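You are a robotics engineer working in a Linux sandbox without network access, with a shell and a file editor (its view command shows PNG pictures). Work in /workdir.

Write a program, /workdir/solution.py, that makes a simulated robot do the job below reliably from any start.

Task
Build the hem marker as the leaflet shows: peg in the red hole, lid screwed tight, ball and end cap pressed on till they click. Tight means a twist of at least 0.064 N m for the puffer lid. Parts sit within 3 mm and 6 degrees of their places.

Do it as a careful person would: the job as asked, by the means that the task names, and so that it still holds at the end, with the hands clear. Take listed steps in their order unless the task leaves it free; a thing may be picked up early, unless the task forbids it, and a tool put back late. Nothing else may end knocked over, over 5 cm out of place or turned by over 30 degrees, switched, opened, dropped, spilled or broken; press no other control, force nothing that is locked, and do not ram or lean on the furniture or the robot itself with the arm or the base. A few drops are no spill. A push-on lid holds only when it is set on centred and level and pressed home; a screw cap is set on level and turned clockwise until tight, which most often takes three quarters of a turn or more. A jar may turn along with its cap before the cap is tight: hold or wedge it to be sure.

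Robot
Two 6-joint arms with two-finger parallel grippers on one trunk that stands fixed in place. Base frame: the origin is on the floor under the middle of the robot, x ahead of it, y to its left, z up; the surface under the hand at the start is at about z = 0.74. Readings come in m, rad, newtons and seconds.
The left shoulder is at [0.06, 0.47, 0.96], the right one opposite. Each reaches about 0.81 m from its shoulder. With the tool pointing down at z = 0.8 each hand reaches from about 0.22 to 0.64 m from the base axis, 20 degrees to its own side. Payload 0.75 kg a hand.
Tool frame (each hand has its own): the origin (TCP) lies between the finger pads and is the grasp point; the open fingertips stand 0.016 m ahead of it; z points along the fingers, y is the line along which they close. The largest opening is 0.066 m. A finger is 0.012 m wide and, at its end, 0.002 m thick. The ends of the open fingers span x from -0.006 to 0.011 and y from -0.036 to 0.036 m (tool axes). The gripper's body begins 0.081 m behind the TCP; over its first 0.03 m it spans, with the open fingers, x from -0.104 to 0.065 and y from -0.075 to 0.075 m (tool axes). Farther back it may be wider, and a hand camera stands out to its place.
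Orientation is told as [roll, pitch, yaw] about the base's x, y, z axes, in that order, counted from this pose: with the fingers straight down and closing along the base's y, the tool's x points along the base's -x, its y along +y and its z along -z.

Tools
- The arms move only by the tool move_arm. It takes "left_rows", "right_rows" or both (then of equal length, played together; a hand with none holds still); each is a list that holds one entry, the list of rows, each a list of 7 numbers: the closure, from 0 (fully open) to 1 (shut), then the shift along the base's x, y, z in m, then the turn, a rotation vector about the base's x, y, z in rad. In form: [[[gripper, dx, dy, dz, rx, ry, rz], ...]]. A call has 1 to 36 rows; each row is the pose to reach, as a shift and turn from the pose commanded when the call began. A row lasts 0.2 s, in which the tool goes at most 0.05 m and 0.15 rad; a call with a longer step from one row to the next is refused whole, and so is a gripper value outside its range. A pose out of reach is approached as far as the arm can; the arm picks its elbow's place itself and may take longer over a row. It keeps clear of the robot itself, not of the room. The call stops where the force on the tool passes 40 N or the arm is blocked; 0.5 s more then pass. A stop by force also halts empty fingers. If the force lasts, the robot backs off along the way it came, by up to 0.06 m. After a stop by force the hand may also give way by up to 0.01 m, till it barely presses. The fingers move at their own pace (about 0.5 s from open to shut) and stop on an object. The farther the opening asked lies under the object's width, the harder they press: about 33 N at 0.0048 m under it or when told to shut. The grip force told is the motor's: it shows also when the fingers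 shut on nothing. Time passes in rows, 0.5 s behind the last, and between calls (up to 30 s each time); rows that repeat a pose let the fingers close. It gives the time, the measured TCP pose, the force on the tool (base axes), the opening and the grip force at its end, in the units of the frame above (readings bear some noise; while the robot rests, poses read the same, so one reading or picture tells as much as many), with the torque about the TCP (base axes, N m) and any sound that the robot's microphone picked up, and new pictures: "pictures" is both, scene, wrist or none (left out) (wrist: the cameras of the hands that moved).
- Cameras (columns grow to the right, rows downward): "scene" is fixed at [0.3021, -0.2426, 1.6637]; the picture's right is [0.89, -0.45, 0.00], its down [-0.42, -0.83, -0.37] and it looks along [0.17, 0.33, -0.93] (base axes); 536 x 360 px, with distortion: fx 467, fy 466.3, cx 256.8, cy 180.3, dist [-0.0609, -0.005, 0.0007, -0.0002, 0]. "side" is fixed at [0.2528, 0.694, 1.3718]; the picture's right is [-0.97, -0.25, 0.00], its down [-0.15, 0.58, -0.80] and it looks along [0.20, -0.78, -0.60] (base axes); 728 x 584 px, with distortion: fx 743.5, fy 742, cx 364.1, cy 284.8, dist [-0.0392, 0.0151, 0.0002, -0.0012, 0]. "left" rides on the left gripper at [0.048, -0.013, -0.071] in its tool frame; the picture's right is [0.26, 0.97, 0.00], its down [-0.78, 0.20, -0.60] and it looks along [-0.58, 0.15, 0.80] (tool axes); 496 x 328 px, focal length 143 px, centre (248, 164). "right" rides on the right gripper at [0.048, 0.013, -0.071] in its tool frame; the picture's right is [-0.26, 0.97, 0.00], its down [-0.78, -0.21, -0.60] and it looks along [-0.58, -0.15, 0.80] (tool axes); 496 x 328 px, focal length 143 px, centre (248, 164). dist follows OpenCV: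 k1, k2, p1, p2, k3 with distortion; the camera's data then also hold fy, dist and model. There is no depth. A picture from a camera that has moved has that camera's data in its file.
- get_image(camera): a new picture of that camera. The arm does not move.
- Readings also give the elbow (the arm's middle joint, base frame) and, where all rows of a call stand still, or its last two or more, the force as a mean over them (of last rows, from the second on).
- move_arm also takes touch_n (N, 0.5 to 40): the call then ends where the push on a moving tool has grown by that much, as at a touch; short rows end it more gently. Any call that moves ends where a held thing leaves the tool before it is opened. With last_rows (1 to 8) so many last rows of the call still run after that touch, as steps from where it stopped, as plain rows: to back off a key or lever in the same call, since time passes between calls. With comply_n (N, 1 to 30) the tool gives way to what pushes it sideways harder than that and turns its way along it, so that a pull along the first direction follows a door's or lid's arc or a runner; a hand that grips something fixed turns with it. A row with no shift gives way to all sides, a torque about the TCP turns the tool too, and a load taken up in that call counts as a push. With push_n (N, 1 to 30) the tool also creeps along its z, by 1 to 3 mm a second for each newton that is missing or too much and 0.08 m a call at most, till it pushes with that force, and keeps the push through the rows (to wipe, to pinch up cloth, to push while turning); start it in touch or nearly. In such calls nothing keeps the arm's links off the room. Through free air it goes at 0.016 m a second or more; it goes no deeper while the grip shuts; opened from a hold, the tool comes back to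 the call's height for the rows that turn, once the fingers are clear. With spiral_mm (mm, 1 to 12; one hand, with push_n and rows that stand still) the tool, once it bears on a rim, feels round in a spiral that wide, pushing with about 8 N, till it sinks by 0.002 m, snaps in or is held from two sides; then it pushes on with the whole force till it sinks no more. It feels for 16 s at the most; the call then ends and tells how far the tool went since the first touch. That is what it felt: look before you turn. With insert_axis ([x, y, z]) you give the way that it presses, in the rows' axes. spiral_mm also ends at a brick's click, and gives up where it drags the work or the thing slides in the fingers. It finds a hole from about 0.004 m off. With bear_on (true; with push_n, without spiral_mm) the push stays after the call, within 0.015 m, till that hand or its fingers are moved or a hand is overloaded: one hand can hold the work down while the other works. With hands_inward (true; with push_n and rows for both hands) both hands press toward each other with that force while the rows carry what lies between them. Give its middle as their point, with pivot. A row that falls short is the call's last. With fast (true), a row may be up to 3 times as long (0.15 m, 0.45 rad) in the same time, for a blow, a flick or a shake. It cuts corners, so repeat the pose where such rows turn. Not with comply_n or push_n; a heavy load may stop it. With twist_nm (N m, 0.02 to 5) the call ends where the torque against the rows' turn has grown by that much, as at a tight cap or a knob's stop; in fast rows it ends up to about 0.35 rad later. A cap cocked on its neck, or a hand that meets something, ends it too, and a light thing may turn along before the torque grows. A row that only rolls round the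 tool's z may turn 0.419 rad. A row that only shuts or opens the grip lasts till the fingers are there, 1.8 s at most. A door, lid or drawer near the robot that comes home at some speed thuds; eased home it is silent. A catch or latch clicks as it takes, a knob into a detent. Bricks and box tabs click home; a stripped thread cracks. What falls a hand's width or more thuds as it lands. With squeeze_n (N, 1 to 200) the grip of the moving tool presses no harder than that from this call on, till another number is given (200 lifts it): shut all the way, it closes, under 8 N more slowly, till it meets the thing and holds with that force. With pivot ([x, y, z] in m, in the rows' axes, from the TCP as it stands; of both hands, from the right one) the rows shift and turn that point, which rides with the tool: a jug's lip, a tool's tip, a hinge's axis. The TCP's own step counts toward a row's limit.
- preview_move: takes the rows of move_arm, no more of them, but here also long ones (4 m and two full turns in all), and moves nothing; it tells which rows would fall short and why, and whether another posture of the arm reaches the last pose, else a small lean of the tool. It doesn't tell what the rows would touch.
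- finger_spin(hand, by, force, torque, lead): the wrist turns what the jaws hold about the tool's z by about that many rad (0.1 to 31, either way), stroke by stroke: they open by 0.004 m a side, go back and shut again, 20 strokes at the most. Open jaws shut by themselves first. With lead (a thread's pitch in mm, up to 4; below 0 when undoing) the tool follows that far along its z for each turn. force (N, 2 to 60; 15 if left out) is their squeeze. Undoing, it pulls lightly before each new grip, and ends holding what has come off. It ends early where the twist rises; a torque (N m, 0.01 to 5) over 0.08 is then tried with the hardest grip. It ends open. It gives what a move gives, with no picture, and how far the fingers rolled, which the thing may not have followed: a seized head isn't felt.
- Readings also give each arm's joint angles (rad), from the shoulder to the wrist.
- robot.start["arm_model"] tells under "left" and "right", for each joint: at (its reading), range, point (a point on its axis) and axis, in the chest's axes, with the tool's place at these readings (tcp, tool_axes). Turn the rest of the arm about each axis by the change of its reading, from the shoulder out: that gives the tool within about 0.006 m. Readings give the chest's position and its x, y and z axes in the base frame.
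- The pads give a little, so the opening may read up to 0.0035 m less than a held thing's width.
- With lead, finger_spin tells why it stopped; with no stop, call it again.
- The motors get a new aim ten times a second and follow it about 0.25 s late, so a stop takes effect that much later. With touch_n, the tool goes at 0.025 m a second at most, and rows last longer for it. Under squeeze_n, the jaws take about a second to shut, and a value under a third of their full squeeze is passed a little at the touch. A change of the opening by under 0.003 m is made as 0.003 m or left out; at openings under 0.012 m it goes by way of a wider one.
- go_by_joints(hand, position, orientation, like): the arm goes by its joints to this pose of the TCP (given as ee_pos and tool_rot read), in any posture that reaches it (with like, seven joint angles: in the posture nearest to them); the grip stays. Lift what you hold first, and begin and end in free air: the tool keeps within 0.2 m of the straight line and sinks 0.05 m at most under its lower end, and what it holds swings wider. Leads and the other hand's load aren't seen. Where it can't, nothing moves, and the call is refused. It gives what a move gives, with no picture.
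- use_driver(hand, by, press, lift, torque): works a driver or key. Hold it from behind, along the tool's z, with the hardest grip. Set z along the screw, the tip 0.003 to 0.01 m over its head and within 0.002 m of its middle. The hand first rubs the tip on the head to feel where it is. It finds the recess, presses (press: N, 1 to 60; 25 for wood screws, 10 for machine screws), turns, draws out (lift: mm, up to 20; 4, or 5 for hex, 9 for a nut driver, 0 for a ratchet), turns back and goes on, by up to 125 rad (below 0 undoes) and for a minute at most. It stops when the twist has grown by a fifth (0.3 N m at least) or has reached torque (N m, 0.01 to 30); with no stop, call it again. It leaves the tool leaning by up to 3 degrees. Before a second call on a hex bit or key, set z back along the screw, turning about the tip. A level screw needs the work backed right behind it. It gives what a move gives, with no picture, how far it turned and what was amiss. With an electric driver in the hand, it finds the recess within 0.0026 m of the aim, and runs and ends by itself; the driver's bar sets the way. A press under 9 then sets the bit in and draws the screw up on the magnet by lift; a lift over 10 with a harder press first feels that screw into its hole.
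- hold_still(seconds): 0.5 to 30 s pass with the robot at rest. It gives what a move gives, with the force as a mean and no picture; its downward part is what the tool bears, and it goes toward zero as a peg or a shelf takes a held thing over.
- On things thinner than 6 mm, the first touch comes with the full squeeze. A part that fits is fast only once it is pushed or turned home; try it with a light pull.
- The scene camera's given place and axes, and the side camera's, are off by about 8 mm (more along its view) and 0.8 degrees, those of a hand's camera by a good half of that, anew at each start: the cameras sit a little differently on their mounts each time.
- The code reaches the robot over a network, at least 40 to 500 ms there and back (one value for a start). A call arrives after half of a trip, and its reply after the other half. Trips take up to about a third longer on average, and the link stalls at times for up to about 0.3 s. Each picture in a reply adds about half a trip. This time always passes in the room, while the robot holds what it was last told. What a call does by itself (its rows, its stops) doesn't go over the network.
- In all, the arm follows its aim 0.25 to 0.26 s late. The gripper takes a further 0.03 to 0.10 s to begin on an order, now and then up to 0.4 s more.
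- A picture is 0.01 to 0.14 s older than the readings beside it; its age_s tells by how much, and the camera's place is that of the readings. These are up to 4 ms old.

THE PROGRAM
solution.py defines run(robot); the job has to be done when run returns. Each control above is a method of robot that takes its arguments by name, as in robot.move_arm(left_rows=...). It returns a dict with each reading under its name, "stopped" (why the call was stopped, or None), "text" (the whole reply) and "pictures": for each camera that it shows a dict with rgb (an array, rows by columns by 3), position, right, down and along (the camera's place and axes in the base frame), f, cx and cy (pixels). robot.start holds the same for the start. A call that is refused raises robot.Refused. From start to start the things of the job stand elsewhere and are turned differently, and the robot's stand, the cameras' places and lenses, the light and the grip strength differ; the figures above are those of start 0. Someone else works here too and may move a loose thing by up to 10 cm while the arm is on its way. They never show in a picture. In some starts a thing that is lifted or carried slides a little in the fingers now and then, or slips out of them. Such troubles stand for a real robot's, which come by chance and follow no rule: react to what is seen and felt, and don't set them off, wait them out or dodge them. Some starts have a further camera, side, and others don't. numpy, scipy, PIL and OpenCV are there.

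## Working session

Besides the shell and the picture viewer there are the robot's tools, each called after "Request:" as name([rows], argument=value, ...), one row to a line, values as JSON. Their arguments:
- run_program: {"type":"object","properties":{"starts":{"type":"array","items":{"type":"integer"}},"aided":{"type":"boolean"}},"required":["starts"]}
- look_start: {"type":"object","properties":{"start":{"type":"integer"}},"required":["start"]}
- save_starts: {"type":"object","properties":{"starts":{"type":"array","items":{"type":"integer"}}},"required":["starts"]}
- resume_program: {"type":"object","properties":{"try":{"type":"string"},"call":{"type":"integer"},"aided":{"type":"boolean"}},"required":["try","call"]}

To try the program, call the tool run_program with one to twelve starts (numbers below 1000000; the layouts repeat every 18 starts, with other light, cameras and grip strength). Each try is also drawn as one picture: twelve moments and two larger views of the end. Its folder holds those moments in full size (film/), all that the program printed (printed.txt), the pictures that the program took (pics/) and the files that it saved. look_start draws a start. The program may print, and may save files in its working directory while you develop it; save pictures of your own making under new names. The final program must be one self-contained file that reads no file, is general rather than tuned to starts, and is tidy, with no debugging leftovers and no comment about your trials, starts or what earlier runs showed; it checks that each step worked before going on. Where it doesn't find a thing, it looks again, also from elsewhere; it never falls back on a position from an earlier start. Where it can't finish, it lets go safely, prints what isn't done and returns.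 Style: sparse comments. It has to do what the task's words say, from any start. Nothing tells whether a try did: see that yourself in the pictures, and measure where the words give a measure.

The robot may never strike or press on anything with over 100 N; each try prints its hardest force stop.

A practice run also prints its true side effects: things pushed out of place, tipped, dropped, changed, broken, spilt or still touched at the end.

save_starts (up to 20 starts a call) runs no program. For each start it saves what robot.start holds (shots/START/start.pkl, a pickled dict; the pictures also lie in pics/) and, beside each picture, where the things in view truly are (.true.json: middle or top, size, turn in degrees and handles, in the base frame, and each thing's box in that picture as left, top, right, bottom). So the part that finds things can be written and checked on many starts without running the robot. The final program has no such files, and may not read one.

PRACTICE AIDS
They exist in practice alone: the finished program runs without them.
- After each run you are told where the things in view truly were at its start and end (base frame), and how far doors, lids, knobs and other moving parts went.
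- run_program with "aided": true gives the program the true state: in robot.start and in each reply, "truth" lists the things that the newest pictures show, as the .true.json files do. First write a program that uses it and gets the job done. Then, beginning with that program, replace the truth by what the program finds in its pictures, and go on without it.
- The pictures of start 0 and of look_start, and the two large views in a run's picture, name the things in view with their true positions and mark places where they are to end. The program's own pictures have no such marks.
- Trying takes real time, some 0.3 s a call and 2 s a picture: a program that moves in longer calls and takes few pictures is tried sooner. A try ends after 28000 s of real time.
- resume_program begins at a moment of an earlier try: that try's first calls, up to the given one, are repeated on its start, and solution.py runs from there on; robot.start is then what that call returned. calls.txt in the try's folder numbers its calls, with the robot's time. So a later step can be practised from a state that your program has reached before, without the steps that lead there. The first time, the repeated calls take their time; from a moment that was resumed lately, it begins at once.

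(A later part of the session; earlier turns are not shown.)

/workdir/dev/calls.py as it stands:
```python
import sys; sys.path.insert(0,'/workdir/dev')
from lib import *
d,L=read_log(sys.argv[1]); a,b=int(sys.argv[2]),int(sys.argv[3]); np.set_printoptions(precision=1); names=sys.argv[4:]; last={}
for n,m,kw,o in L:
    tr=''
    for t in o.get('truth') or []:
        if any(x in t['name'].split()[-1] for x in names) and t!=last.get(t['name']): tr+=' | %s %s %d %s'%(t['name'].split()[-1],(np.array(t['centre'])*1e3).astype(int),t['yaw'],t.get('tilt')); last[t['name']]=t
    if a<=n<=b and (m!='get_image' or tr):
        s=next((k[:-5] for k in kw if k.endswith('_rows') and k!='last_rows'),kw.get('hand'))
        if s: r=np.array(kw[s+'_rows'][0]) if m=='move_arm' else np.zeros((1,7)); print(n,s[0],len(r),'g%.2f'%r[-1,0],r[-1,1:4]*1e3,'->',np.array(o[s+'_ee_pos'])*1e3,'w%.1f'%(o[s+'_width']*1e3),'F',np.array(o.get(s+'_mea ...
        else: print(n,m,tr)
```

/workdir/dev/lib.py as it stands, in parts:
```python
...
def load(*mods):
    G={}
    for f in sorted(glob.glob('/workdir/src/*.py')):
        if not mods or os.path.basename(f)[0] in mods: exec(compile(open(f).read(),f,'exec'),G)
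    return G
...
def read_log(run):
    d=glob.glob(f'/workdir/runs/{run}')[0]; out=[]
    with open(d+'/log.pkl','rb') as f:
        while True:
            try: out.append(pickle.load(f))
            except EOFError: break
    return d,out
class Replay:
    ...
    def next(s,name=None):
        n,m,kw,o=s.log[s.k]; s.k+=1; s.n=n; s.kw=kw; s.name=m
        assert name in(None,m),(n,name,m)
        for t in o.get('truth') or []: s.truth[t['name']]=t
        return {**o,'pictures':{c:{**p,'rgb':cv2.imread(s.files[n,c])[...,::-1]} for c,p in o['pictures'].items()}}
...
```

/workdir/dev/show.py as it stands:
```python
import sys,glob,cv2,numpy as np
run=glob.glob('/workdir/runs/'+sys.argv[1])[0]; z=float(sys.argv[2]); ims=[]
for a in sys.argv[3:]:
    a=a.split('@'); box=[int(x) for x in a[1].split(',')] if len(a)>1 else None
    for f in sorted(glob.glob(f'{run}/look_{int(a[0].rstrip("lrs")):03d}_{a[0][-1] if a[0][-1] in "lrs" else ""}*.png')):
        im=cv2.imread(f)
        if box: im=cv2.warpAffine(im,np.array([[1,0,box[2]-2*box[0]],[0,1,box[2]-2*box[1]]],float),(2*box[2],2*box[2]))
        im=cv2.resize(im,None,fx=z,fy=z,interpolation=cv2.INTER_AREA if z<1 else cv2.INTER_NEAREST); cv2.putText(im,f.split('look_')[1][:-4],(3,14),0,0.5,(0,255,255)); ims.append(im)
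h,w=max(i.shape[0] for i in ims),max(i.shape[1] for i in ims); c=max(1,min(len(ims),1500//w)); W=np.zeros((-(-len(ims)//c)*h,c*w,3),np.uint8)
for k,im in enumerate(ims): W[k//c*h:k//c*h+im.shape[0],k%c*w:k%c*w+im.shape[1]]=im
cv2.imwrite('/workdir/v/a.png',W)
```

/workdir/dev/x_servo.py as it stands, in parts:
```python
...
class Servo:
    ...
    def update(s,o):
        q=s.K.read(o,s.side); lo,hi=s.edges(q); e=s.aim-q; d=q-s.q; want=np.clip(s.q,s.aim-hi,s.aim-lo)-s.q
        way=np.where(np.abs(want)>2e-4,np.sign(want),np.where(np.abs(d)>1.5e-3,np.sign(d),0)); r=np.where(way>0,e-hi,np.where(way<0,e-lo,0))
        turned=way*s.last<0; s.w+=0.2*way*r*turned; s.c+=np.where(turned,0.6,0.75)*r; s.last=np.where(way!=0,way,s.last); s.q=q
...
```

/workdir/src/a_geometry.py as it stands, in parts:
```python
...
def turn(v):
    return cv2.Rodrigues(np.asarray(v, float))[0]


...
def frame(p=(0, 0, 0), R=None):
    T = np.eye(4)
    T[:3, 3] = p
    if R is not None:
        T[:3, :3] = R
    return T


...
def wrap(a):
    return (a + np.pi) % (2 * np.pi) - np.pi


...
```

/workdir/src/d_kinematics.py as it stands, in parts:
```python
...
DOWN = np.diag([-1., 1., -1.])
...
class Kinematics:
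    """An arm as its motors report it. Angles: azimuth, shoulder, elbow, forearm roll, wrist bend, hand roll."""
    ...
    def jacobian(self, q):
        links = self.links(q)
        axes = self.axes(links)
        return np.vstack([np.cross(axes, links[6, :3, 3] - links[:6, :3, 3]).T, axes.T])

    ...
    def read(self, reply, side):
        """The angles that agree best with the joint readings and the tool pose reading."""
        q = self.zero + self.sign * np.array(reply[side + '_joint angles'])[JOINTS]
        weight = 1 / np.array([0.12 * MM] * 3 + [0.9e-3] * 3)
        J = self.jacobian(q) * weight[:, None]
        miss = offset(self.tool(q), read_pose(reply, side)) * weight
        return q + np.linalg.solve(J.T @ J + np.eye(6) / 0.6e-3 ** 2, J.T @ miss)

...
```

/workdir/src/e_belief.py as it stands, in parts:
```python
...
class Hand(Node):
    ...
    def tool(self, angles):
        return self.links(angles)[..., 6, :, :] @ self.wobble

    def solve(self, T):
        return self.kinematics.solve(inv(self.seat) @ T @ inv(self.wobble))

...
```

```bash
cd /workdir; cat runs/015_start1/dev.txt | cut -c1-220 | head -120
```

```text
11 look l foo 0.89/153 rul 0.98/252 peg 0.88/38 sli 0.93/155 puf 0.95/23 cap 1.00/26
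13 look l foo 0.93/215 rul 0.95/112 peg 0.98/55 sli 0.87/231 puf 0.87/62 car 0.86/18 lid 0.93/19
22 look r rul 0.97/258 peg 0.95/37 puf 0.95/117 car 0.92/21 lid 0.99/38 bal 0.90/41 cap 1.00/23
24 look r foo 0.94/173 peg 0.90/19 sli 0.94/84 puf 0.99/81 car 0.93/23 lid 0.99/60 bal 0.92/64 cap 1.00/21
26 look s foo 0.99/232 rul 0.99/133 peg 0.86/20 sli 0.78/119 puf 0.80/78 lid 0.99/32 bal 0.95/34
STATE 26 rule
27 look s foo 0.98/232 rul 0.99/129 peg 0.92/20 sli 0.78/119 puf 0.81/78 lid 0.99/32 bal 0.97/34
27 DRAG left 481,44,-59 -> 409,19,-122
29 look l foo 0.95/500 sli 0.84/244 puf 0.92/60 cap 0.87/32
31 look l foo 0.93/520 sli 0.91/41 puf 0.95/49 cap 0.91/39
40 look l foo 0.77/503 rul 0.95/195 car 1.00/29
   got 420,25,-122
40 DRAG left 420,25,-122 -> 409,19,-122
42 look l foo 0.74/487 rul 0.94/186 puf 0.86/54 car 0.96/23
44 look l rul 1.00/96 puf 0.75/44 car 1.00/23 cap 0.55/17 MISSING foot
44 TROUBLE the foot is not where it was
STATE 44 rule
47 look s foo 0.96/238 rul 0.98/129 peg 0.90/20 sli 0.74/119 puf 0.78/78 lid 0.99/32 bal 0.95/34
47 PICK rule left z [-0.   0.3 -1. ] at [321.1 195.8 759.8] t 107 cpu 29
49 look l foo 0.84/230 rul 0.98/223 sli 0.99/120
51 look l foo 0.93/143 rul 0.98/221 sli 0.99/76
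55 look l foo 0.94/127 rul 0.96/201 sli 0.95/218
55 held [-1.   0.1  1.1  0.8 -0.1  0.3] width 19.2
55 FIT rule
59 look l foo 0.90/185 rul 0.94/207 puf 0.93/44 lid 0.92/34 bal 0.85/34
62 look l r foo 0.94/642 rul 0.95/379 peg 0.89/31 sli 0.94/60
65 look l r foo 0.94/622 rul 0.95/390 peg 0.87/31 sli 0.99/54
72 look l r foo 0.94/611 rul 0.93/390 peg 0.87/31 sli 0.99/60
72    rule aligned side [-0.  -0.4  0. ] past entry -2.5 out 37.5 slant [ 0.7  0.6 -0.1]
73    rule pushed side [ 0.2 -0.8  0. ] past entry 2.2 out 32.8 slant [-0.3 -0.4  0.1]
75 look l r foo 0.96/614 rul 0.93/371 peg 0.85/31 sli 0.99/60
75    rule seen side [ 0.4 -0.8  0. ] past entry 1.9 out 33.1 slant [-0.3 -0.5  0.3]
78 look l r foo 0.94/622 rul 0.97/388 peg 0.86/31 sli 1.00/60
83 look l r foo 0.95/615 rul 0.94/398 peg 0.88/31 sli 0.94/59
83    rule aligned side [ 0.4 -0.3  0. ] past entry -2.3 out 37.3 slant [-1.  -0.8 -0. ]
84    rule pushed side [ 0.2 -0.4  0. ] past entry 2.8 out 32.2 slant [-0.9 -0.4  0.2]
86 look l r foo 0.96/607 rul 0.95/375 peg 0.89/31 sli 0.96/59
86    rule seen side [ 0.1 -0.3  0. ] past entry 2.7 out 32.3 slant [-0.9 -0.4  0.3]
89 look l r foo 0.93/613 rul 0.94/336 peg 0.89/31 sli 0.94/59
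89    rule deeper side [-0.  -0.1  0. ] past entry 23.7 out 11.3 slant [ 0.5  0.5 -0.1]
92 look l r foo 0.92/609 rul 0.59/346 peg 0.88/31 sli 0.97/51
92    rule home side [ 3.6 -3.3 -0. ] past entry 25.6 out 9.4 slant [0.8 0.6 0.2]
96 look l r foo 0.87/640 rul 0.95/324 peg 0.97/31 sli 0.94/52
96    rule free side [ 0.1 -0.1 -0. ] past entry 34.5 out 0.5 slant [ 0.  -0.4  0.2]
STATE 96 peg
100 look s foo 0.92/224 rul 1.00/30 peg 0.92/20 sli 0.78/119 puf 0.81/78 lid 0.98/32 bal 0.95/34
100 PICK peg left z [ 0.  -0.7 -0.7] at [390.7 273.6 740. ] t 204 cpu 37
102 look l foo 0.88/96 rul 0.95/121 peg 0.96/77 sli 0.91/70 puf 0.80/30
104 look l foo 0.88/85 rul 0.86/126 peg 0.87/91 sli 0.96/53 puf 0.83/26
108 look l rul 0.93/100 peg 0.92/88 sli 0.94/96
108 held [-1.9 -0.1  1.1  0.3  0.7 -0.2] width 14.7
108 PUT peg [398.1 184.9 740. ] up [0. 0. 1.]
111 look l peg 0.78/91 sli 0.93/288
115 look l foo 0.97/32 peg 0.98/81 sli 0.97/184
STATE 115 peg
118 look s foo 0.92/222 rul 0.99/30 peg 0.73/20 sli 0.78/119 puf 0.79/78 lid 0.99/32 bal 0.95/34
118 PICK peg left z [ 0.4  0.6 -0.7] at [399.8 184.8 740. ] t 253 cpu 42
121 look l foo 0.89/43 peg 0.90/80 sli 0.97/168
123 look l peg 0.86/91 sli 0.99/132
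127 look l peg 0.76/83 sli 0.96/220
127 held [ 0.9 -0.   1.2  0.2 -0.7  0.1] width 14.7
127 PUT peg [336.9 199.7 747.7] up [1. 0. 0.]
129 look l foo 0.95/305 peg 0.83/84
133 look l foo 0.97/339 peg 0.84/81 sli 0.75/32
STATE 133 peg
135 look s foo 0.93/222 rul 0.99/30 peg 0.94/23 sli 0.79/119 puf 0.77/78 lid 0.99/32 bal 0.97/34
135 PICK peg left z [ 0.3  0.1 -1. ] at [339.5 198.1 747.9] t 292 cpu 45
138 look l foo 0.94/364 rul 1.00/39 peg 0.82/79 sli 0.92/266
140 look l foo 0.97/342 peg 0.88/95 sli 0.86/254
144 look l foo 0.97/356 rul 1.00/33 peg 0.81/87 sli 0.93/385 puf 0.95/119
144 held [-0.1 -0.1  0.6 -0.7  3.4  1. ] width 14.7
144 PUT peg [404.1 174.4 747.7] up [1. 0. 0.]
147 look l foo 0.80/304 peg 0.90/87 sli 0.95/91
151 look l foo 0.84/263 peg 0.68/73 sli 0.98/134
STATE 151 peg
153 look s foo 0.92/222 rul 0.99/30 peg 0.92/24 sli 0.74/119 puf 0.78/78 lid 0.99/32 bal 0.95/34
153 PICK peg left z [-0.2 -0.2 -1. ] at [403.2 176.2 748.1] t 335 cpu 47
155 look l foo 0.76/252 peg 0.68/76 sli 0.97/132
157 look l foo 0.75/266 peg 0.70/93 sli 0.96/171
161 look l foo 0.80/286 peg 0.82/91 sli 0.99/74
161 held [-0.4 -0.   3.5 -0.4  0.3  0.3] width 14.7
161 TROUBLE no way on with the peg
Traceback (most recent call last):
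  File "solution.py", line 1958, in run
    try: w.bring(m)
         ~~~~~~~^^^
  File "solution.py", line 1945, in bring
    save_state(s,mate.name); return super().bring(mate)
                                    ~~~~~~~~~~~~~^^^^^^
  File "solution.py", line 1873, in bring
    raise Trouble(f'no way on with the {part.name}')
<run_path>.Trouble: no way on with the peg
```

```bash
cd /workdir; python3 dev/show.py 015_start13 0.75 212l 212r 215l 215r; python3 dev/calls.py 015_start13 180 240 peg rule | cut -c1-200
```

```text
180 l 3 g1.00 [-7.8 -1.3 -3.5] -> [406.1 -66.1 814.4] w14.6 F [ 5. -4. -4.]   | peg [436 -74 821] -85 90
181 l 3 g1.00 [ -3.4   1.6 -18.3] -> [404.2 -67.1 814.1] w14.6 F [ 2. -1.  2.]   | peg [435 -76 821] -82 89
182 l 3 g1.00 [7.6 1.5 2.7] -> [404.3 -67.5 813. ] w14.6 F [-5.  4.  3.]   | peg [435 -76 820] -83 89
183 l 3 g1.00 [-1.6  3.  -3.9] -> [405.4 -65.5 813.5] w14.6 F [ 1. -1.  2.]   | peg [436 -74 820] -83 89
184 l 3 g1.00 [-5.4 -4.1 -1. ] -> [404.3 -67.1 812. ] w14.6 F [ 0. -0.  2.]   | peg [435 -76 819] -83 89
187 l 4 g1.00 [12.8  1.3  4.2] -> [407.9 -67.1 812. ] w14.6 F [-4.  5.  3.]   | rule [466 -73 845] -85 1 | peg [439 -76 819] -83 89
190 l 7 g1.00 [-11.7  -3.9  15.6] -> [404.5 -67.4 815.2] w14.6 F [ 4. -4. -5.]   | rule [464 -73 845] -85 0 | peg [434 -76 821] -86 90
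193 l 3 g1.00 [  6.8   4.  -13.4] -> [405.  -65.7 814. ] w14.6 F [-3.  3.  3.]   | peg [435 -75 820] -87 90
194 l 3 g1.00 [ 0.6 -0.3  0.3] -> [405.4 -66.8 815. ] w14.6 F [-4.  4.  3.]   | peg [436 -76 821] -86 90
195 l 3 g1.00 [-0.6  1.4 -2.1] -> [405.3 -66.3 811.9] w14.6 F [-2.  2.  3.]   | peg [435 -75 818] -86 90
196 l 3 g1.00 [ 4.3 -3.6 21.9] -> [406.8 -67.3 816.9] w14.6 F [-1. -0. -4.]   | peg [436 -76 822] -88 91
197 l 3 g1.00 [-11.    1.2 -24.6] -> [406.3 -66.5 814.3] w14.6 F [ 0. -0.  2.]   | peg [437 -75 821] -85 90
199 get_image  | peg [437 -75 820] -85 90
200 l 4 g1.00 [13.   2.5  3.6] -> [408.9 -66.3 813.3] w14.6 F [-5.  5.  2.]   | rule [466 -73 845] -85 1 | peg [439 -76 819] -86 90
203 l 6 g1.00 [-12.2  -5.7  14.4] -> [405.3 -67.6 815.4] w14.6 F [ 5. -4. -5.]   | rule [464 -72 845] -85 0 | peg [435 -76 821] -87 91
206 l 6 g1.00 [-0.3 -0.2 -0.8] -> [403.8 -68.4 814.5] w14.6 F [ 4. -5. -5.]   | peg [434 -77 820] -84 90
207 l 3 g1.00 [  7.1   4.2 -13.5] -> [406.1 -66.1 812.2] w14.6 F [-3.  3.  3.]   | peg [437 -75 819] -84 89
208 l 3 g1.00 [-5.7 -4.  13.3] -> [404.8 -68.3 814. ] w14.6 F [ 4. -4. -5.]   | peg [435 -77 820] -83 89
209 l 3 g1.00 [  2.9   6.4 -18.5] -> [405.4 -66.9 812.8] w14.6 F [ 1. -0.  1.]   | peg [436 -75 820] -83 89
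210 l 3 g1.00 [-5.2 -3.5 -0.7] -> [404.9 -67.4 812.4] w14.6 F [1. 0. 1.]   | peg [436 -76 819] -82 89
211 get_image  | peg [436 -76 819] -82 89
212 get_image  | peg [436 -75 819] -82 89
213 l 4 g1.00 [12.3  0.9  5. ] -> [408.4 -67.3 812.6] w14.6 F [-5.  5.  4.]   | rule [466 -73 845] -85 1 | peg [439 -76 819] -83 89
216 l 6 g1.00 [-11.  -4.  15.] -> [403.4 -67.6 813.7] w14.6 F [ 5. -3. -4.]   | rule [464 -72 845] -85 0 | peg [434 -76 820] -86 91
219 l 3 g1.00 [8.6 1.4 5.5] -> [404.7 -67.7 814.3] w14.6 F [-1.  1. -4.]   | peg [435 -76 820] -87 91
220 l 3 g1.00 [-1.4  3.  -3.4] -> [406.  -67.4 815.6] w14.6 F [ 2. -3. -3.]   | peg [436 -76 821] -87 91
221 l 3 g1.00 [-0.3  0.3 -0.4] -> [405.6 -66.7 815.7] w14.6 F [ 4. -5. -4.]   | peg [436 -75 821] -87 91
222 l 3 g1.00 [ -8.3  -1.6 -20.5] -> [404.4 -67.6 813.6] w14.6 F [ 1. -2.  2.]   | peg [436 -76 820] -84 90
223 get_image  | peg [435 -76 820] -84 90
225 l 4 g1.00 [13.1  1.5  4.2] -> [408.3 -67.4 813.2] w14.6 F [-5.  4.  2.]   | rule [466 -73 845] -85 1 | peg [439 -76 819] -86 90
227 get_image  | peg [439 -76 819] -85 90
228 l 5 g1.00 [-11.5  -4.3  14.8] -> [404.5 -68.5 815. ] w14.6 F [ 4. -4. -4.]   | rule [464 -72 845] -85 0 | peg [435 -77 821] -84 90
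231 l 3 g1.00 [5.9 4.3 0.2] -> [406.  -66.5 814.7] w14.6 F [ 3. -3. -4.]   | peg [436 -75 821] -84 90
232 l 3 g1.00 [-4.3 -3.2 -0.3] -> [405.9 -66.3 815.2] w14.6 F [ 4. -4. -5.]   | peg [437 -74 821] -84 90
233 l 3 g1.00 [ -3.8   1.7 -20.3] -> [405.1 -67.1 812.1] w14.6 F [2. 0. 1.]   | peg [436 -75 819] -82 89
234 l 3 g1.00 [10.7 -2.  25.2] -> [405.9 -67.5 816. ] w14.6 F [-1.  0. -3.]   | peg [436 -76 822] -85 90
235 l 3 g1.00 [-10.9   1.6 -25.4] -> [403.7 -68.1 812.5] w14.6 F [ 1. -1.  2.]   | peg [435 -76 819] -82 89
236 get_image  | peg [435 -76 819] -82 89
238 l 5 g1.00 [13.7  2.1  4.3] -> [407.7 -67.9 812.5] w14.6 F [-4.  4.  2.]   | rule [466 -73 845] -85 1 | peg [438 -77 819] -83 89
240 get_image  | rule [466 -74 845] -85 1
```

View /workdir/v/a.png

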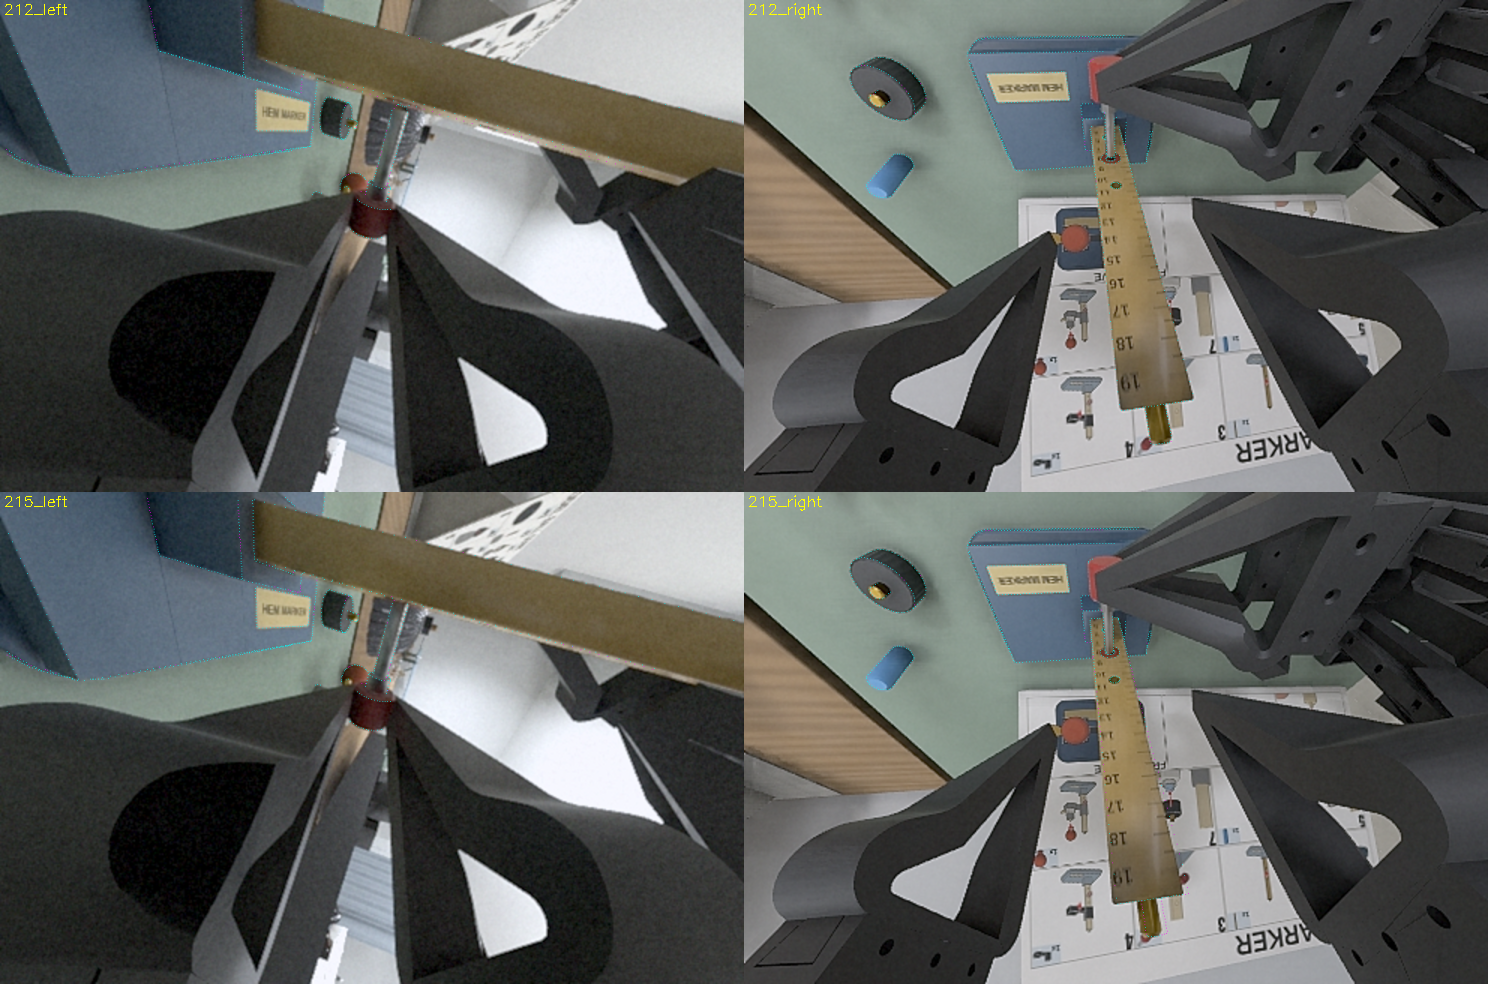

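```bash
cd /workdir; cat dev/x_servo.py; cat > dev/kp.py <<'E'
import sys; sys.path.insert(0,'/workdir/dev')
from lib import *
G=load('a','b','c','d'); globals().update({k:v for k,v in G.items() if not k.startswith('__')})
np.set_printoptions(precision=2)
def rows(run):
    d,L=read_log(run); st=L[0][3]; K={s:Kinematics(st,s) for s in('left','right')}; cmd={}; out=[]
    for n,m,kw,o in L[1:]:
        if m=='go_by_joints': cmd[kw['hand']]=frame(kw['position'],DOWN)
        if m=='move_arm':
            s=next(k[:-5] for k in kw if k.endswith('_rows') and k!='last_rows'); r=np.array(kw[s+'_rows'][0])[-1]
            cmd[s]=frame(cmd[s][:3,3]+r[1:4],turn(r[4:])@cmd[s][:3,:3]); q=K[s].read(o,s); aim=K[s].solve(cmd[s])[0]
            if o['stopped']: cmd[s]=K[s].tool(q); continue
            W=np.r_[o[s+'_wrist_force'],o[s+'_wrist_torque']]
            out.append((n,s,wrap(aim-q),K[s].jacobian(q).T@W,K[s].load(q),q))
    return out
if __name__=='__main__':
  for run in sys.argv[1:]:
    R=rows(run)
    for s in('left','right'):
        e=np.array([r[2] for r in R if r[1]==s]); t=np.array([r[3] for r in R if r[1]==s]); l=np.array([r[4] for r in R if r[1]==s])
        print(run,s,len(e))
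        for j in range(6):
            A=np.c_[-t[:,j],l[:,j],np.ones(len(e))]; x=np.linalg.lstsq(A,e[:,j]*1e3,rcond=None)[0]
            print('  ',j,'mrad/Nm, sag, const',x,'res %.2f'%(A@x-e[:,j]*1e3).std(),'e sd %.1f'%(e[:,j].std()*1e3),'t sd %.2f'%t[:,j].std(), 'load %.1f'%l[:,j].mean())
E
python3 dev/kp.py 015_start13 015_start1
```

```text
import pickle
SAG=np.array([0,-2.7,-2.5,-6,-6.5,0])*1e-3
class Servo:
    def __init__(s,K,o,side,aim):
        s.K,s.side,s.aim=K,side,aim; s.q=K.read(o,side); s.c=np.zeros(6); s.w=np.zeros(6); s.last=np.zeros(6)
    def edges(s,q):
        g=s.K.load(q); mid=SAG*g+s.c; band=np.array([5,1.5+1.4*abs(g[1]),6.5,2.4,1.3,5])*1e-3+s.w
        return mid-band,mid+band
    def aims(s,qs):
        out=[]; q=s.q; aim=s.aim
        for k,n in enumerate(qs):
            lo,hi=s.edges(n); d=n-q; mv=np.abs(d)>2e-4
            aim=np.where(mv,n+np.where(d>0,hi,lo),np.clip(aim,q+lo,q+hi))
            if k==0: out.append(aim-np.where(mv,d,0))
            q=np.where(mv,n,q); out.append(aim)
        return np.array(out)
    def shift(s,p,n=2):
        lo,hi=s.edges(s.q); T0=s.K.tool(s.aim); Ji=np.linalg.inv(s.K.jacobian(s.aim))[:,:3]; J=s.K.jacobian(s.q)[:3]; want=p-s.K.tool(s.q)[:3,3]; x=want.copy()
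        for i in range(200):
            a=s.aim+Ji@x; x=x+0.7*(want-J@(np.clip(s.q,a-hi,a-lo)-s.q))
        return np.array([s.K.solve(shifted(T0,x*t))[0] for t in np.arange(1,n+1)/n])
    def rows(s,aims):
        T0=s.K.tool(s.aim); s.aim=aims[-1]
        return [[[0.]+list(map(float,offset(T0,T))) for T in s.K.tool(aims)]]
    def update(s,o):
        q=s.K.read(o,s.side); lo,hi=s.edges(q); e=s.aim-q; d=q-s.q; want=np.clip(s.q,s.aim-hi,s.aim-lo)-s.q
        way=np.where(np.abs(want)>2e-4,np.sign(want),np.where(np.abs(d)>1.5e-3,np.sign(d),0)); r=np.where(way>0,e-hi,np.where(way<0,e-lo,0))
        turned=way*s.last<0; s.w+=0.2*way*r*turned; s.c+=np.where(turned,0.6,0.75)*r; s.last=np.where(way!=0,way,s.last); s.q=q
def run(robot):
    np.set_printoptions(suppress=True, precision=2, linewidth=180)
    rng=np.random.default_rng(int(abs(robot.start['left_ee_pos'][0])*1e4)); S=('left','right'); K={s:Kinematics(robot.start,s) for s in S}; V={}; log=[]
    for s in S:
        p=[0.35,0.25 if s=='left' else -0.25,1.0]; o=robot.go_by_joints(hand=s,position=p,orientation=[0,0,0]); V[s]=Servo(K[s],o,s,K[s].solve(frame(p,DOWN))[0])
    def play(aims,tag,goal=None):
        n=max(len(a) for a in aims.values())+1
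        o=robot.move_arm(**{s+'_rows':V[s].rows(np.vstack([a]+[a[-1]]*(n-len(a)))) for s,a in aims.items()})
        for s in S:
            V[s].update(o)
            if goal: log.append((tag,s,offset(goal[s],K[s].tool(V[s].q))*1e3,V[s].c*1e3,V[s].w*1e3))
    def to(goal,tag,n=3,mode={}):
        t=np.arange(1,n+1)/n; t=t*t*(3-2*t)
        play({s:V[s].shift(goal[s][:3,3]) if mode.get(s) else V[s].aims(V[s].q+np.outer(t,K[s].solve(goal[s])[0]-V[s].q)) for s in S},tag,goal)
    for k in range(8):
        goal={}
        for s in S:
            sg=1 if s=='left' else -1
            while 1:
                p=[rng.uniform(0.42,0.6),sg*rng.uniform(0.14,0.2),rng.uniform(0.88,0.94)]
                T=frame(p,turn(rng.normal(0,0.25,3)*[1,1,0]+[-0.3*sg,-0.3,0])@turn([0,0,rng.uniform(-1,1)])@DOWN); q,r=K[s].solve(T)
                if 0.48<r<0.57 and 0.35<q[4]<1.9 and abs(q[3])<1.0 and T[2,2]<-0.75: break
            goal[s]=T
        up=lambda h:{s:shifted(goal[s],EZ*h*MM) for s in S}
        to(up(25),'big',30); to(up(10),'near',4)
        mode={s:(k+i)%2 for i,s in enumerate(S)}
        for j,h in enumerate((7,5,3.5,2,0.5,-1,-4,-10)):
            if j==2: goal={s:shifted(goal[s],rng.normal(0,0.7*MM,3)*[1,1,0]) for s in S}
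            to(up(h),f'{j}',2,mode)
            for i in(1,2): log[-i]=(log[-i][0]+'AB'[mode[log[-i][1]]],)+log[-i][1:]
    pickle.dump(log,open('log.pkl','wb'))
015_start13 left 113
   0 mrad/Nm, sag, const [ 5.63  0.   -0.01] res 4.53 e sd 5.6 t sd 0.57 load 0.0
   1 mrad/Nm, sag, const [ 8.63 -1.99 -2.01] res 5.25 e sd 14.6 t sd 1.49 load 7.8
   2 mrad/Nm, sag, const [ 6.1   0.85 -8.81] res 5.62 e sd 7.5 t sd 0.82 load 2.9
   3 mrad/Nm, sag, const [ -7.92 -16.12  -0.21] res 5.50 e sd 6.4 t sd 0.22 load 0.2
   4 mrad/Nm, sag, const [ 1.98 -7.93 -0.76] res 4.42 e sd 5.0 t sd 0.63 load -0.5
   5 mrad/Nm, sag, const [84.09 -8.78  0.38] res 6.32 e sd 7.2 t sd 0.04 load 0.0
015_start13 right 53
   0 mrad/Nm, sag, const [3.07 0.   1.89] res 4.21 e sd 4.7 t sd 0.65 load 0.0
   1 mrad/Nm, sag, const [ 8.95 -1.85 -1.46] res 5.88 e sd 13.1 t sd 1.26 load 7.3
   2 mrad/Nm, sag, const [ 7.53 -2.27  0.06] res 5.70 e sd 9.2 t sd 0.94 load 2.9
   3 mrad/Nm, sag, const [ -5.05 -18.74   2.5 ] res 2.73 e sd 4.3 t sd 0.32 load 0.3
   4 mrad/Nm, sag, const [ 0.06 -3.52  0.69] res 2.71 e sd 2.9 t sd 0.83 load -0.4
   5 mrad/Nm, sag, const [ 80.31 261.58   0.9 ] res 3.57 e sd 6.2 t sd 0.06 load -0.0
015_start1 left 86
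   0 mrad/Nm, sag, const [ 8.11  0.   -1.39] res 5.26 e sd 7.2 t sd 0.61 load 0.0
   1 mrad/Nm, sag, const [ 6.35 -0.69 -9.76] res 7.80 e sd 10.9 t sd 1.21 load 6.9
   2 mrad/Nm, sag, const [ 6.5  -2.81  1.07] res 4.24 e sd 7.8 t sd 1.02 load 2.8
   3 mrad/Nm, sag, const [ 2.06 -8.26 -0.59] res 4.41 e sd 4.9 t sd 0.20 load -0.0
   4 mrad/Nm, sag, const [ 1.14 -3.85  1.66] res 5.18 e sd 5.3 t sd 0.75 load -0.3
   5 mrad/Nm, sag, const [44.66 57.95 -0.3 ] res 5.08 e sd 6.8 t sd 0.10 load 0.0
015_start1 right 8
   0 mrad/Nm, sag, const [4.93 0.   0.77] res 4.24 e sd 4.4 t sd 0.25 load 0.0
   1 mrad/Nm, sag, const [ 1.47  0.29 -9.91] res 0.73 e sd 1.3 t sd 0.56 load 5.7
   2 mrad/Nm, sag, const [  2.32  16.03 -68.12] res 0.83 e sd 5.7 t sd 1.20 load 3.6
   3 mrad/Nm, sag, const [ 3.81 -8.09  1.75] res 1.18 e sd 1.7 t sd 0.07 load -0.0
   4 mrad/Nm, sag, const [ 3.89 -6.7  -0.27] res 2.32 e sd 3.8 t sd 0.77 load 0.0
   5 mrad/Nm, sag, const [  84.58 -249.25   -1.31] res 1.57 e sd 3.1 t sd 0.03 load -0.0
```

```bash
cd /workdir; cat > dev/t8.py <<'E'
from kp import *
np.set_printoptions(precision=1)
R=[r for r in rows('015_start13') if r[1]=='left' and 157<=r[0]<=240]
p=None
for n,s,e,t,l,q in R:
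    print(n,'e',e*1e3,'tau',-t,'dq',(q-p)*1e3 if p is not None else q); p=q
E
cd dev; python3 t8.py
```

```text
157 e [ -4.5  -9.6 -14.5  -6.2   6.6  -2.5] tau [ 0.3  1.  -0.2 -0.2 -0.4 -0. ] dq [-0.9 -0.5  1.4 -2.3  0.7 -2.1]
162 e [  5.6  -8.6 -16.    0.4   9.7  -7.1] tau [ 0.6  1.2 -0.4 -0.2 -0.5 -0. ] dq [ 33.6  26.4 -62.5 109.4  13.4 -92.4]
165 e [  6.6  -8.8 -17.5   0.8   8.8  -8.3] tau [ 0.7  0.6 -0.8 -0.3 -0.4 -0. ] dq [  8.4   6.2 -14.1  19.2   0.3 -15.8]
166 e [  7.2 -11.2 -14.4   1.9   8.5  -9.7] tau [ 0.4  0.6 -0.8 -0.3 -0.4 -0. ] dq [ 0.8  2.7 -5.1  2.2  0.  -1.6]
167 e [  6.6 -36.6 -16.9   2.2   6.   -9.7] tau [-0.4 -2.6 -1.7 -0.3  0.6  0. ] dq [  3.3 -11.4  -3.4  42.6 -20.8 -54.6]
168 e [ -3.4 -10.2   1.4  -7.1  10.8   5. ] tau [ 0.4  1.   0.5  0.1 -0.3  0. ] dq [ -2.6  12.9  -1.7 -56.9  21.   61.4]
169 e [ -4.3 -37.9   1.2  -3.5   5.2  -4.7] tau [-0.3 -2.4 -0.2  0.1  0.8 -0. ] dq [ -0.2  -8.4   4.1  23.9 -14.4 -28.1]
172 e [ -4.9 -38.2   3.7  -4.7   5.4   5.6] tau [-1.1 -1.3  0.5  0.3  0.8  0. ] dq [ -8.   -1.5  16.6 -58.8   9.4  54. ]
173 e [  4.9 -10.9 -14.7  -3.9   5.3   4.8] tau [ 0.7  1.  -0.5 -0.3 -0.5  0. ] dq [ 3.9 11.7  0.5 -2.1 20.6 16.1]
174 e [  3.6 -40.3 -13.6   0.1  -1.7  -6. ] tau [ 0.3 -2.2 -1.  -0.2  0.5 -0. ] dq [  2.6  -7.3  -7.6  34.9 -19.3 -40.3]
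175 e [ -6.4 -38.7  -0.1  -6.1   2.7   7.4] tau [-1.  -2.1  0.   0.2  1.   0. ] dq [ -2.8  -1.6   5.2 -25.9   0.4  17.1]
176 e [ -4.1 -15.8   1.9  -3.9   6.3   4.8] tau [-0.3  1.3  0.7  0.2 -0.2  0. ] dq [ -5.   16.1   0.2 -40.1  21.9  51. ]
177 e [  2.8 -43.1 -12.2   1.3  -1.5  -7.1] tau [ 0.1 -2.5 -1.5 -0.3  0.6  0. ] dq [  8.2 -13.3  -7.5  66.4 -24.  -69.5]
180 e [ -7.5 -41.2   0.9  -6.    1.6   5.8] tau [-1.  -1.8  0.2  0.2  0.9  0. ] dq [ -3.8  -3.2   6.7 -26.3   0.8  18.3]
181 e [ -6.  -10.6  -2.3  -4.1   3.6   4.4] tau [-0.5  1.3  1.   0.3 -0.1  0. ] dq [ -4.7   7.3   5.7 -39.8  22.6  49.3]
182 e [  5.  -11.6 -12.3  -1.    2.3  -3.9] tau [ 1.1  0.9 -0.7 -0.4 -0.7 -0. ] dq [  3.2   3.1  -8.7  27.7  -2.3 -19.1]
183 e [ 2.4 -9.2 -2.6 -7.1  3.5  5.6] tau [-0.   1.7  1.3  0.3 -0.3  0. ] dq [ 4.4  0.1  4.2 -5.1 10.1  7.7]
184 e [ -5.8 -12.6  -1.   -4.6  -1.7   4.9] tau [-0.1  1.2  0.8  0.2 -0.4  0. ] dq [ -6.1   4.6   0.2 -22.4   0.1  13.2]
187 e [  7.   -9.  -19.4   1.6  -1.3  -8.1] tau [ 0.5  1.  -0.6 -0.3 -0.6 -0.1] dq [  9.    3.1 -18.1  45.   -8.6 -34.5]
190 e [ -5.7 -40.3  -0.9   8.9  -2.  -17. ] tau [-0.6 -2.5 -0.3  0.1  0.9 -0. ] dq [ -5.3 -19.7   9.5  27.6 -24.8 -49.1]
193 e [  5.4  -8.4 -21.3  10.5   3.2 -10.2] tau [ 0.5  1.2 -0.3 -0.1 -0.6  0.1] dq [ 5.3  4.9  0.7  2.3 14.   3.9]
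194 e [  6.3  -8.3 -18.5   7.9   4.  -13.4] tau [ 0.8  0.9 -0.7 -0.3 -0.7 -0. ] dq [-0.4  0.7 -6.1  5.4 -1.9 -0. ]
195 e [  7.  -12.1 -11.6   2.7   9.   -5. ] tau [ 0.5  1.2  0.  -0.1 -0.5 -0. ] dq [ 0.4  5.7 -1.1 -0.3  0.2  0.2]
196 e [  7.  -37.9 -15.7   7.9   3.9 -13.5] tau [ 0.7 -2.5 -1.5 -0.4  0.4 -0.1] dq [  1.5 -14.5  -8.6  45.4 -24.6 -57.8]
197 e [-4.9 -7.8 -4.8  0.8  7.7 -2.3] tau [-0.1  1.3  0.8  0.2 -0.2  0. ] dq [ -3.5  10.7  14.2 -71.3  26.2  78.6]
200 e [  9.4  -8.3 -19.3   4.3   4.1 -11.5] tau [ 0.9  0.  -1.3 -0.4 -0.5  0. ] dq [  9.4   7.5 -19.7  48.4   0.2 -37.4]
203 e [ -7.  -39.6   1.8  -5.9   0.4   4.3] tau [-1.2 -2.   0.2  0.2  0.9 -0. ] dq [-13.9 -13.8  19.6 -41.6 -15.9   9.1]
206 e [ -4.5 -37.    0.3  -8.5   6.1   7.6] tau [-0.8 -2.3  0.   0.2  0.9  0.1] dq [ -9.1  -2.9  10.9 -38.7  -8.2  40.1]
207 e [  4.  -10.2 -16.3  -2.7   6.9   3.6] tau [ 0.7  1.2 -0.2 -0.1 -0.5  0.1] dq [ 8.6 10.6 -3.4  0.4 19.2 12.6]
208 e [ -3.3 -36.8  -1.6  -3.5   6.   -4.7] tau [-0.9 -2.1  0.1  0.1  0.8 -0. ] dq [ -7.3  -8.4   0.9  -0.4 -19.   -4.3]
209 e [ 5.2 -6.8 -4.6 -4.1 10.2  3.7] tau [-0.4  0.5  0.4  0.1  0.1  0. ] dq [  5.2   9.7   2.  -15.4  27.9  26.6]
210 e [-4.8 -8.4 -3.  -5.9  5.   3.9] tau [-0.6  0.6  0.5  0.2 -0.   0. ] dq [ -3.4   1.6   2.2 -17.6   1.2  12.4]
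213 e [  6.7  -7.4 -20.   -0.9   2.9  -7.2] tau [ 1.   1.3 -0.6 -0.3 -0.8 -0. ] dq [  9.1   3.3 -18.4  46.2  -7.9 -37.2]
216 e [ -5.3 -40.4  -4.3   1.   -4.8 -15. ] tau [-1.5 -1.8  0.1  0.2  0.9 -0.1] dq [-11.  -16.3  19.1 -11.1 -18.4 -21.1]
219 e [  6.  -41.  -14.5   3.5   0.8 -11.5] tau [-0.1 -2.6 -1.7 -0.4  0.6 -0. ] dq [  4.1  -1.9 -10.7  38.  -11.8 -42. ]
220 e [  6.2 -39.6   0.6  -5.1   8.6   3.8] tau [-0.  -1.7 -0.3 -0.   0.6  0. ] dq [ 1.9 -0.7 -0.4 -3.1  2.7  1.9]
221 e [  6.  -38.1  -1.8  -2.8   7.3   1.3] tau [-0.3 -1.4  0.5  0.2  0.7  0. ] dq [ 0.2 -1.7  4.6 -4.2  2.5  4.9]
222 e [-3.6 -8.4 -3.8 -1.7  5.3  0.2] tau [-0.1  1.2  1.   0.2 -0.2  0. ] dq [ -5.9  11.4   7.7 -60.7  24.2  65.4]
225 e [  7.4  -8.6 -19.   -1.   -0.7  -8.7] tau [ 1.3  0.5 -0.9 -0.4 -0.6 -0. ] dq [ 11.7   6.9 -21.7  52.8  -2.  -40.3]
228 e [ -6.6 -41.5   5.3 -15.3  -0.3  11.6] tau [-1.  -1.5  0.3  0.2  0.7 -0. ] dq [-13.8 -17.9  16.2 -18.7 -31.   12.1]
231 e [  2.7 -39.4   1.1  -8.6   4.3   0.4] tau [-0.3 -1.8 -0.1  0.1  0.7  0. ] dq [ 6.1 -1.   0.8 14.6  2.  -2. ]
232 e [ -6.4 -37.   -2.4  -7.4   0.2   3.5] tau [-0.8 -2.1  0.   0.2  0.8  0. ] dq [ -2.1  -2.6   5.7 -17.1  -0.5   7. ]
233 e [-6.3 -8.6 -2.1 -6.9  6.6  4.2] tau [-1.1  1.   0.8  0.3  0.  -0. ] dq [ -3.8  13.7   2.1 -43.8  21.3  52.9]
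234 e [  3.7 -35.4 -15.6  -3.8   2.9  -3.4] tau [ 0.5 -2.2 -1.5 -0.4  0.4 -0.1] dq [  4.2 -15.9 -11.4  74.7 -32.9 -81. ]
235 e [-3.3 -6.  -5.2 -2.5  7.9  1.7] tau [-0.4  1.1  0.9  0.2 -0.1  0. ] dq [ -8.   14.1  13.2 -79.9  30.9  83.7]
238 e [  9.1  -7.7 -17.3  -1.    1.7  -7.3] tau [ 0.9  0.1 -1.2 -0.4 -0.4  0. ] dq [ 12.1   8.  -24.   54.6  -1.2 -41.4]
```

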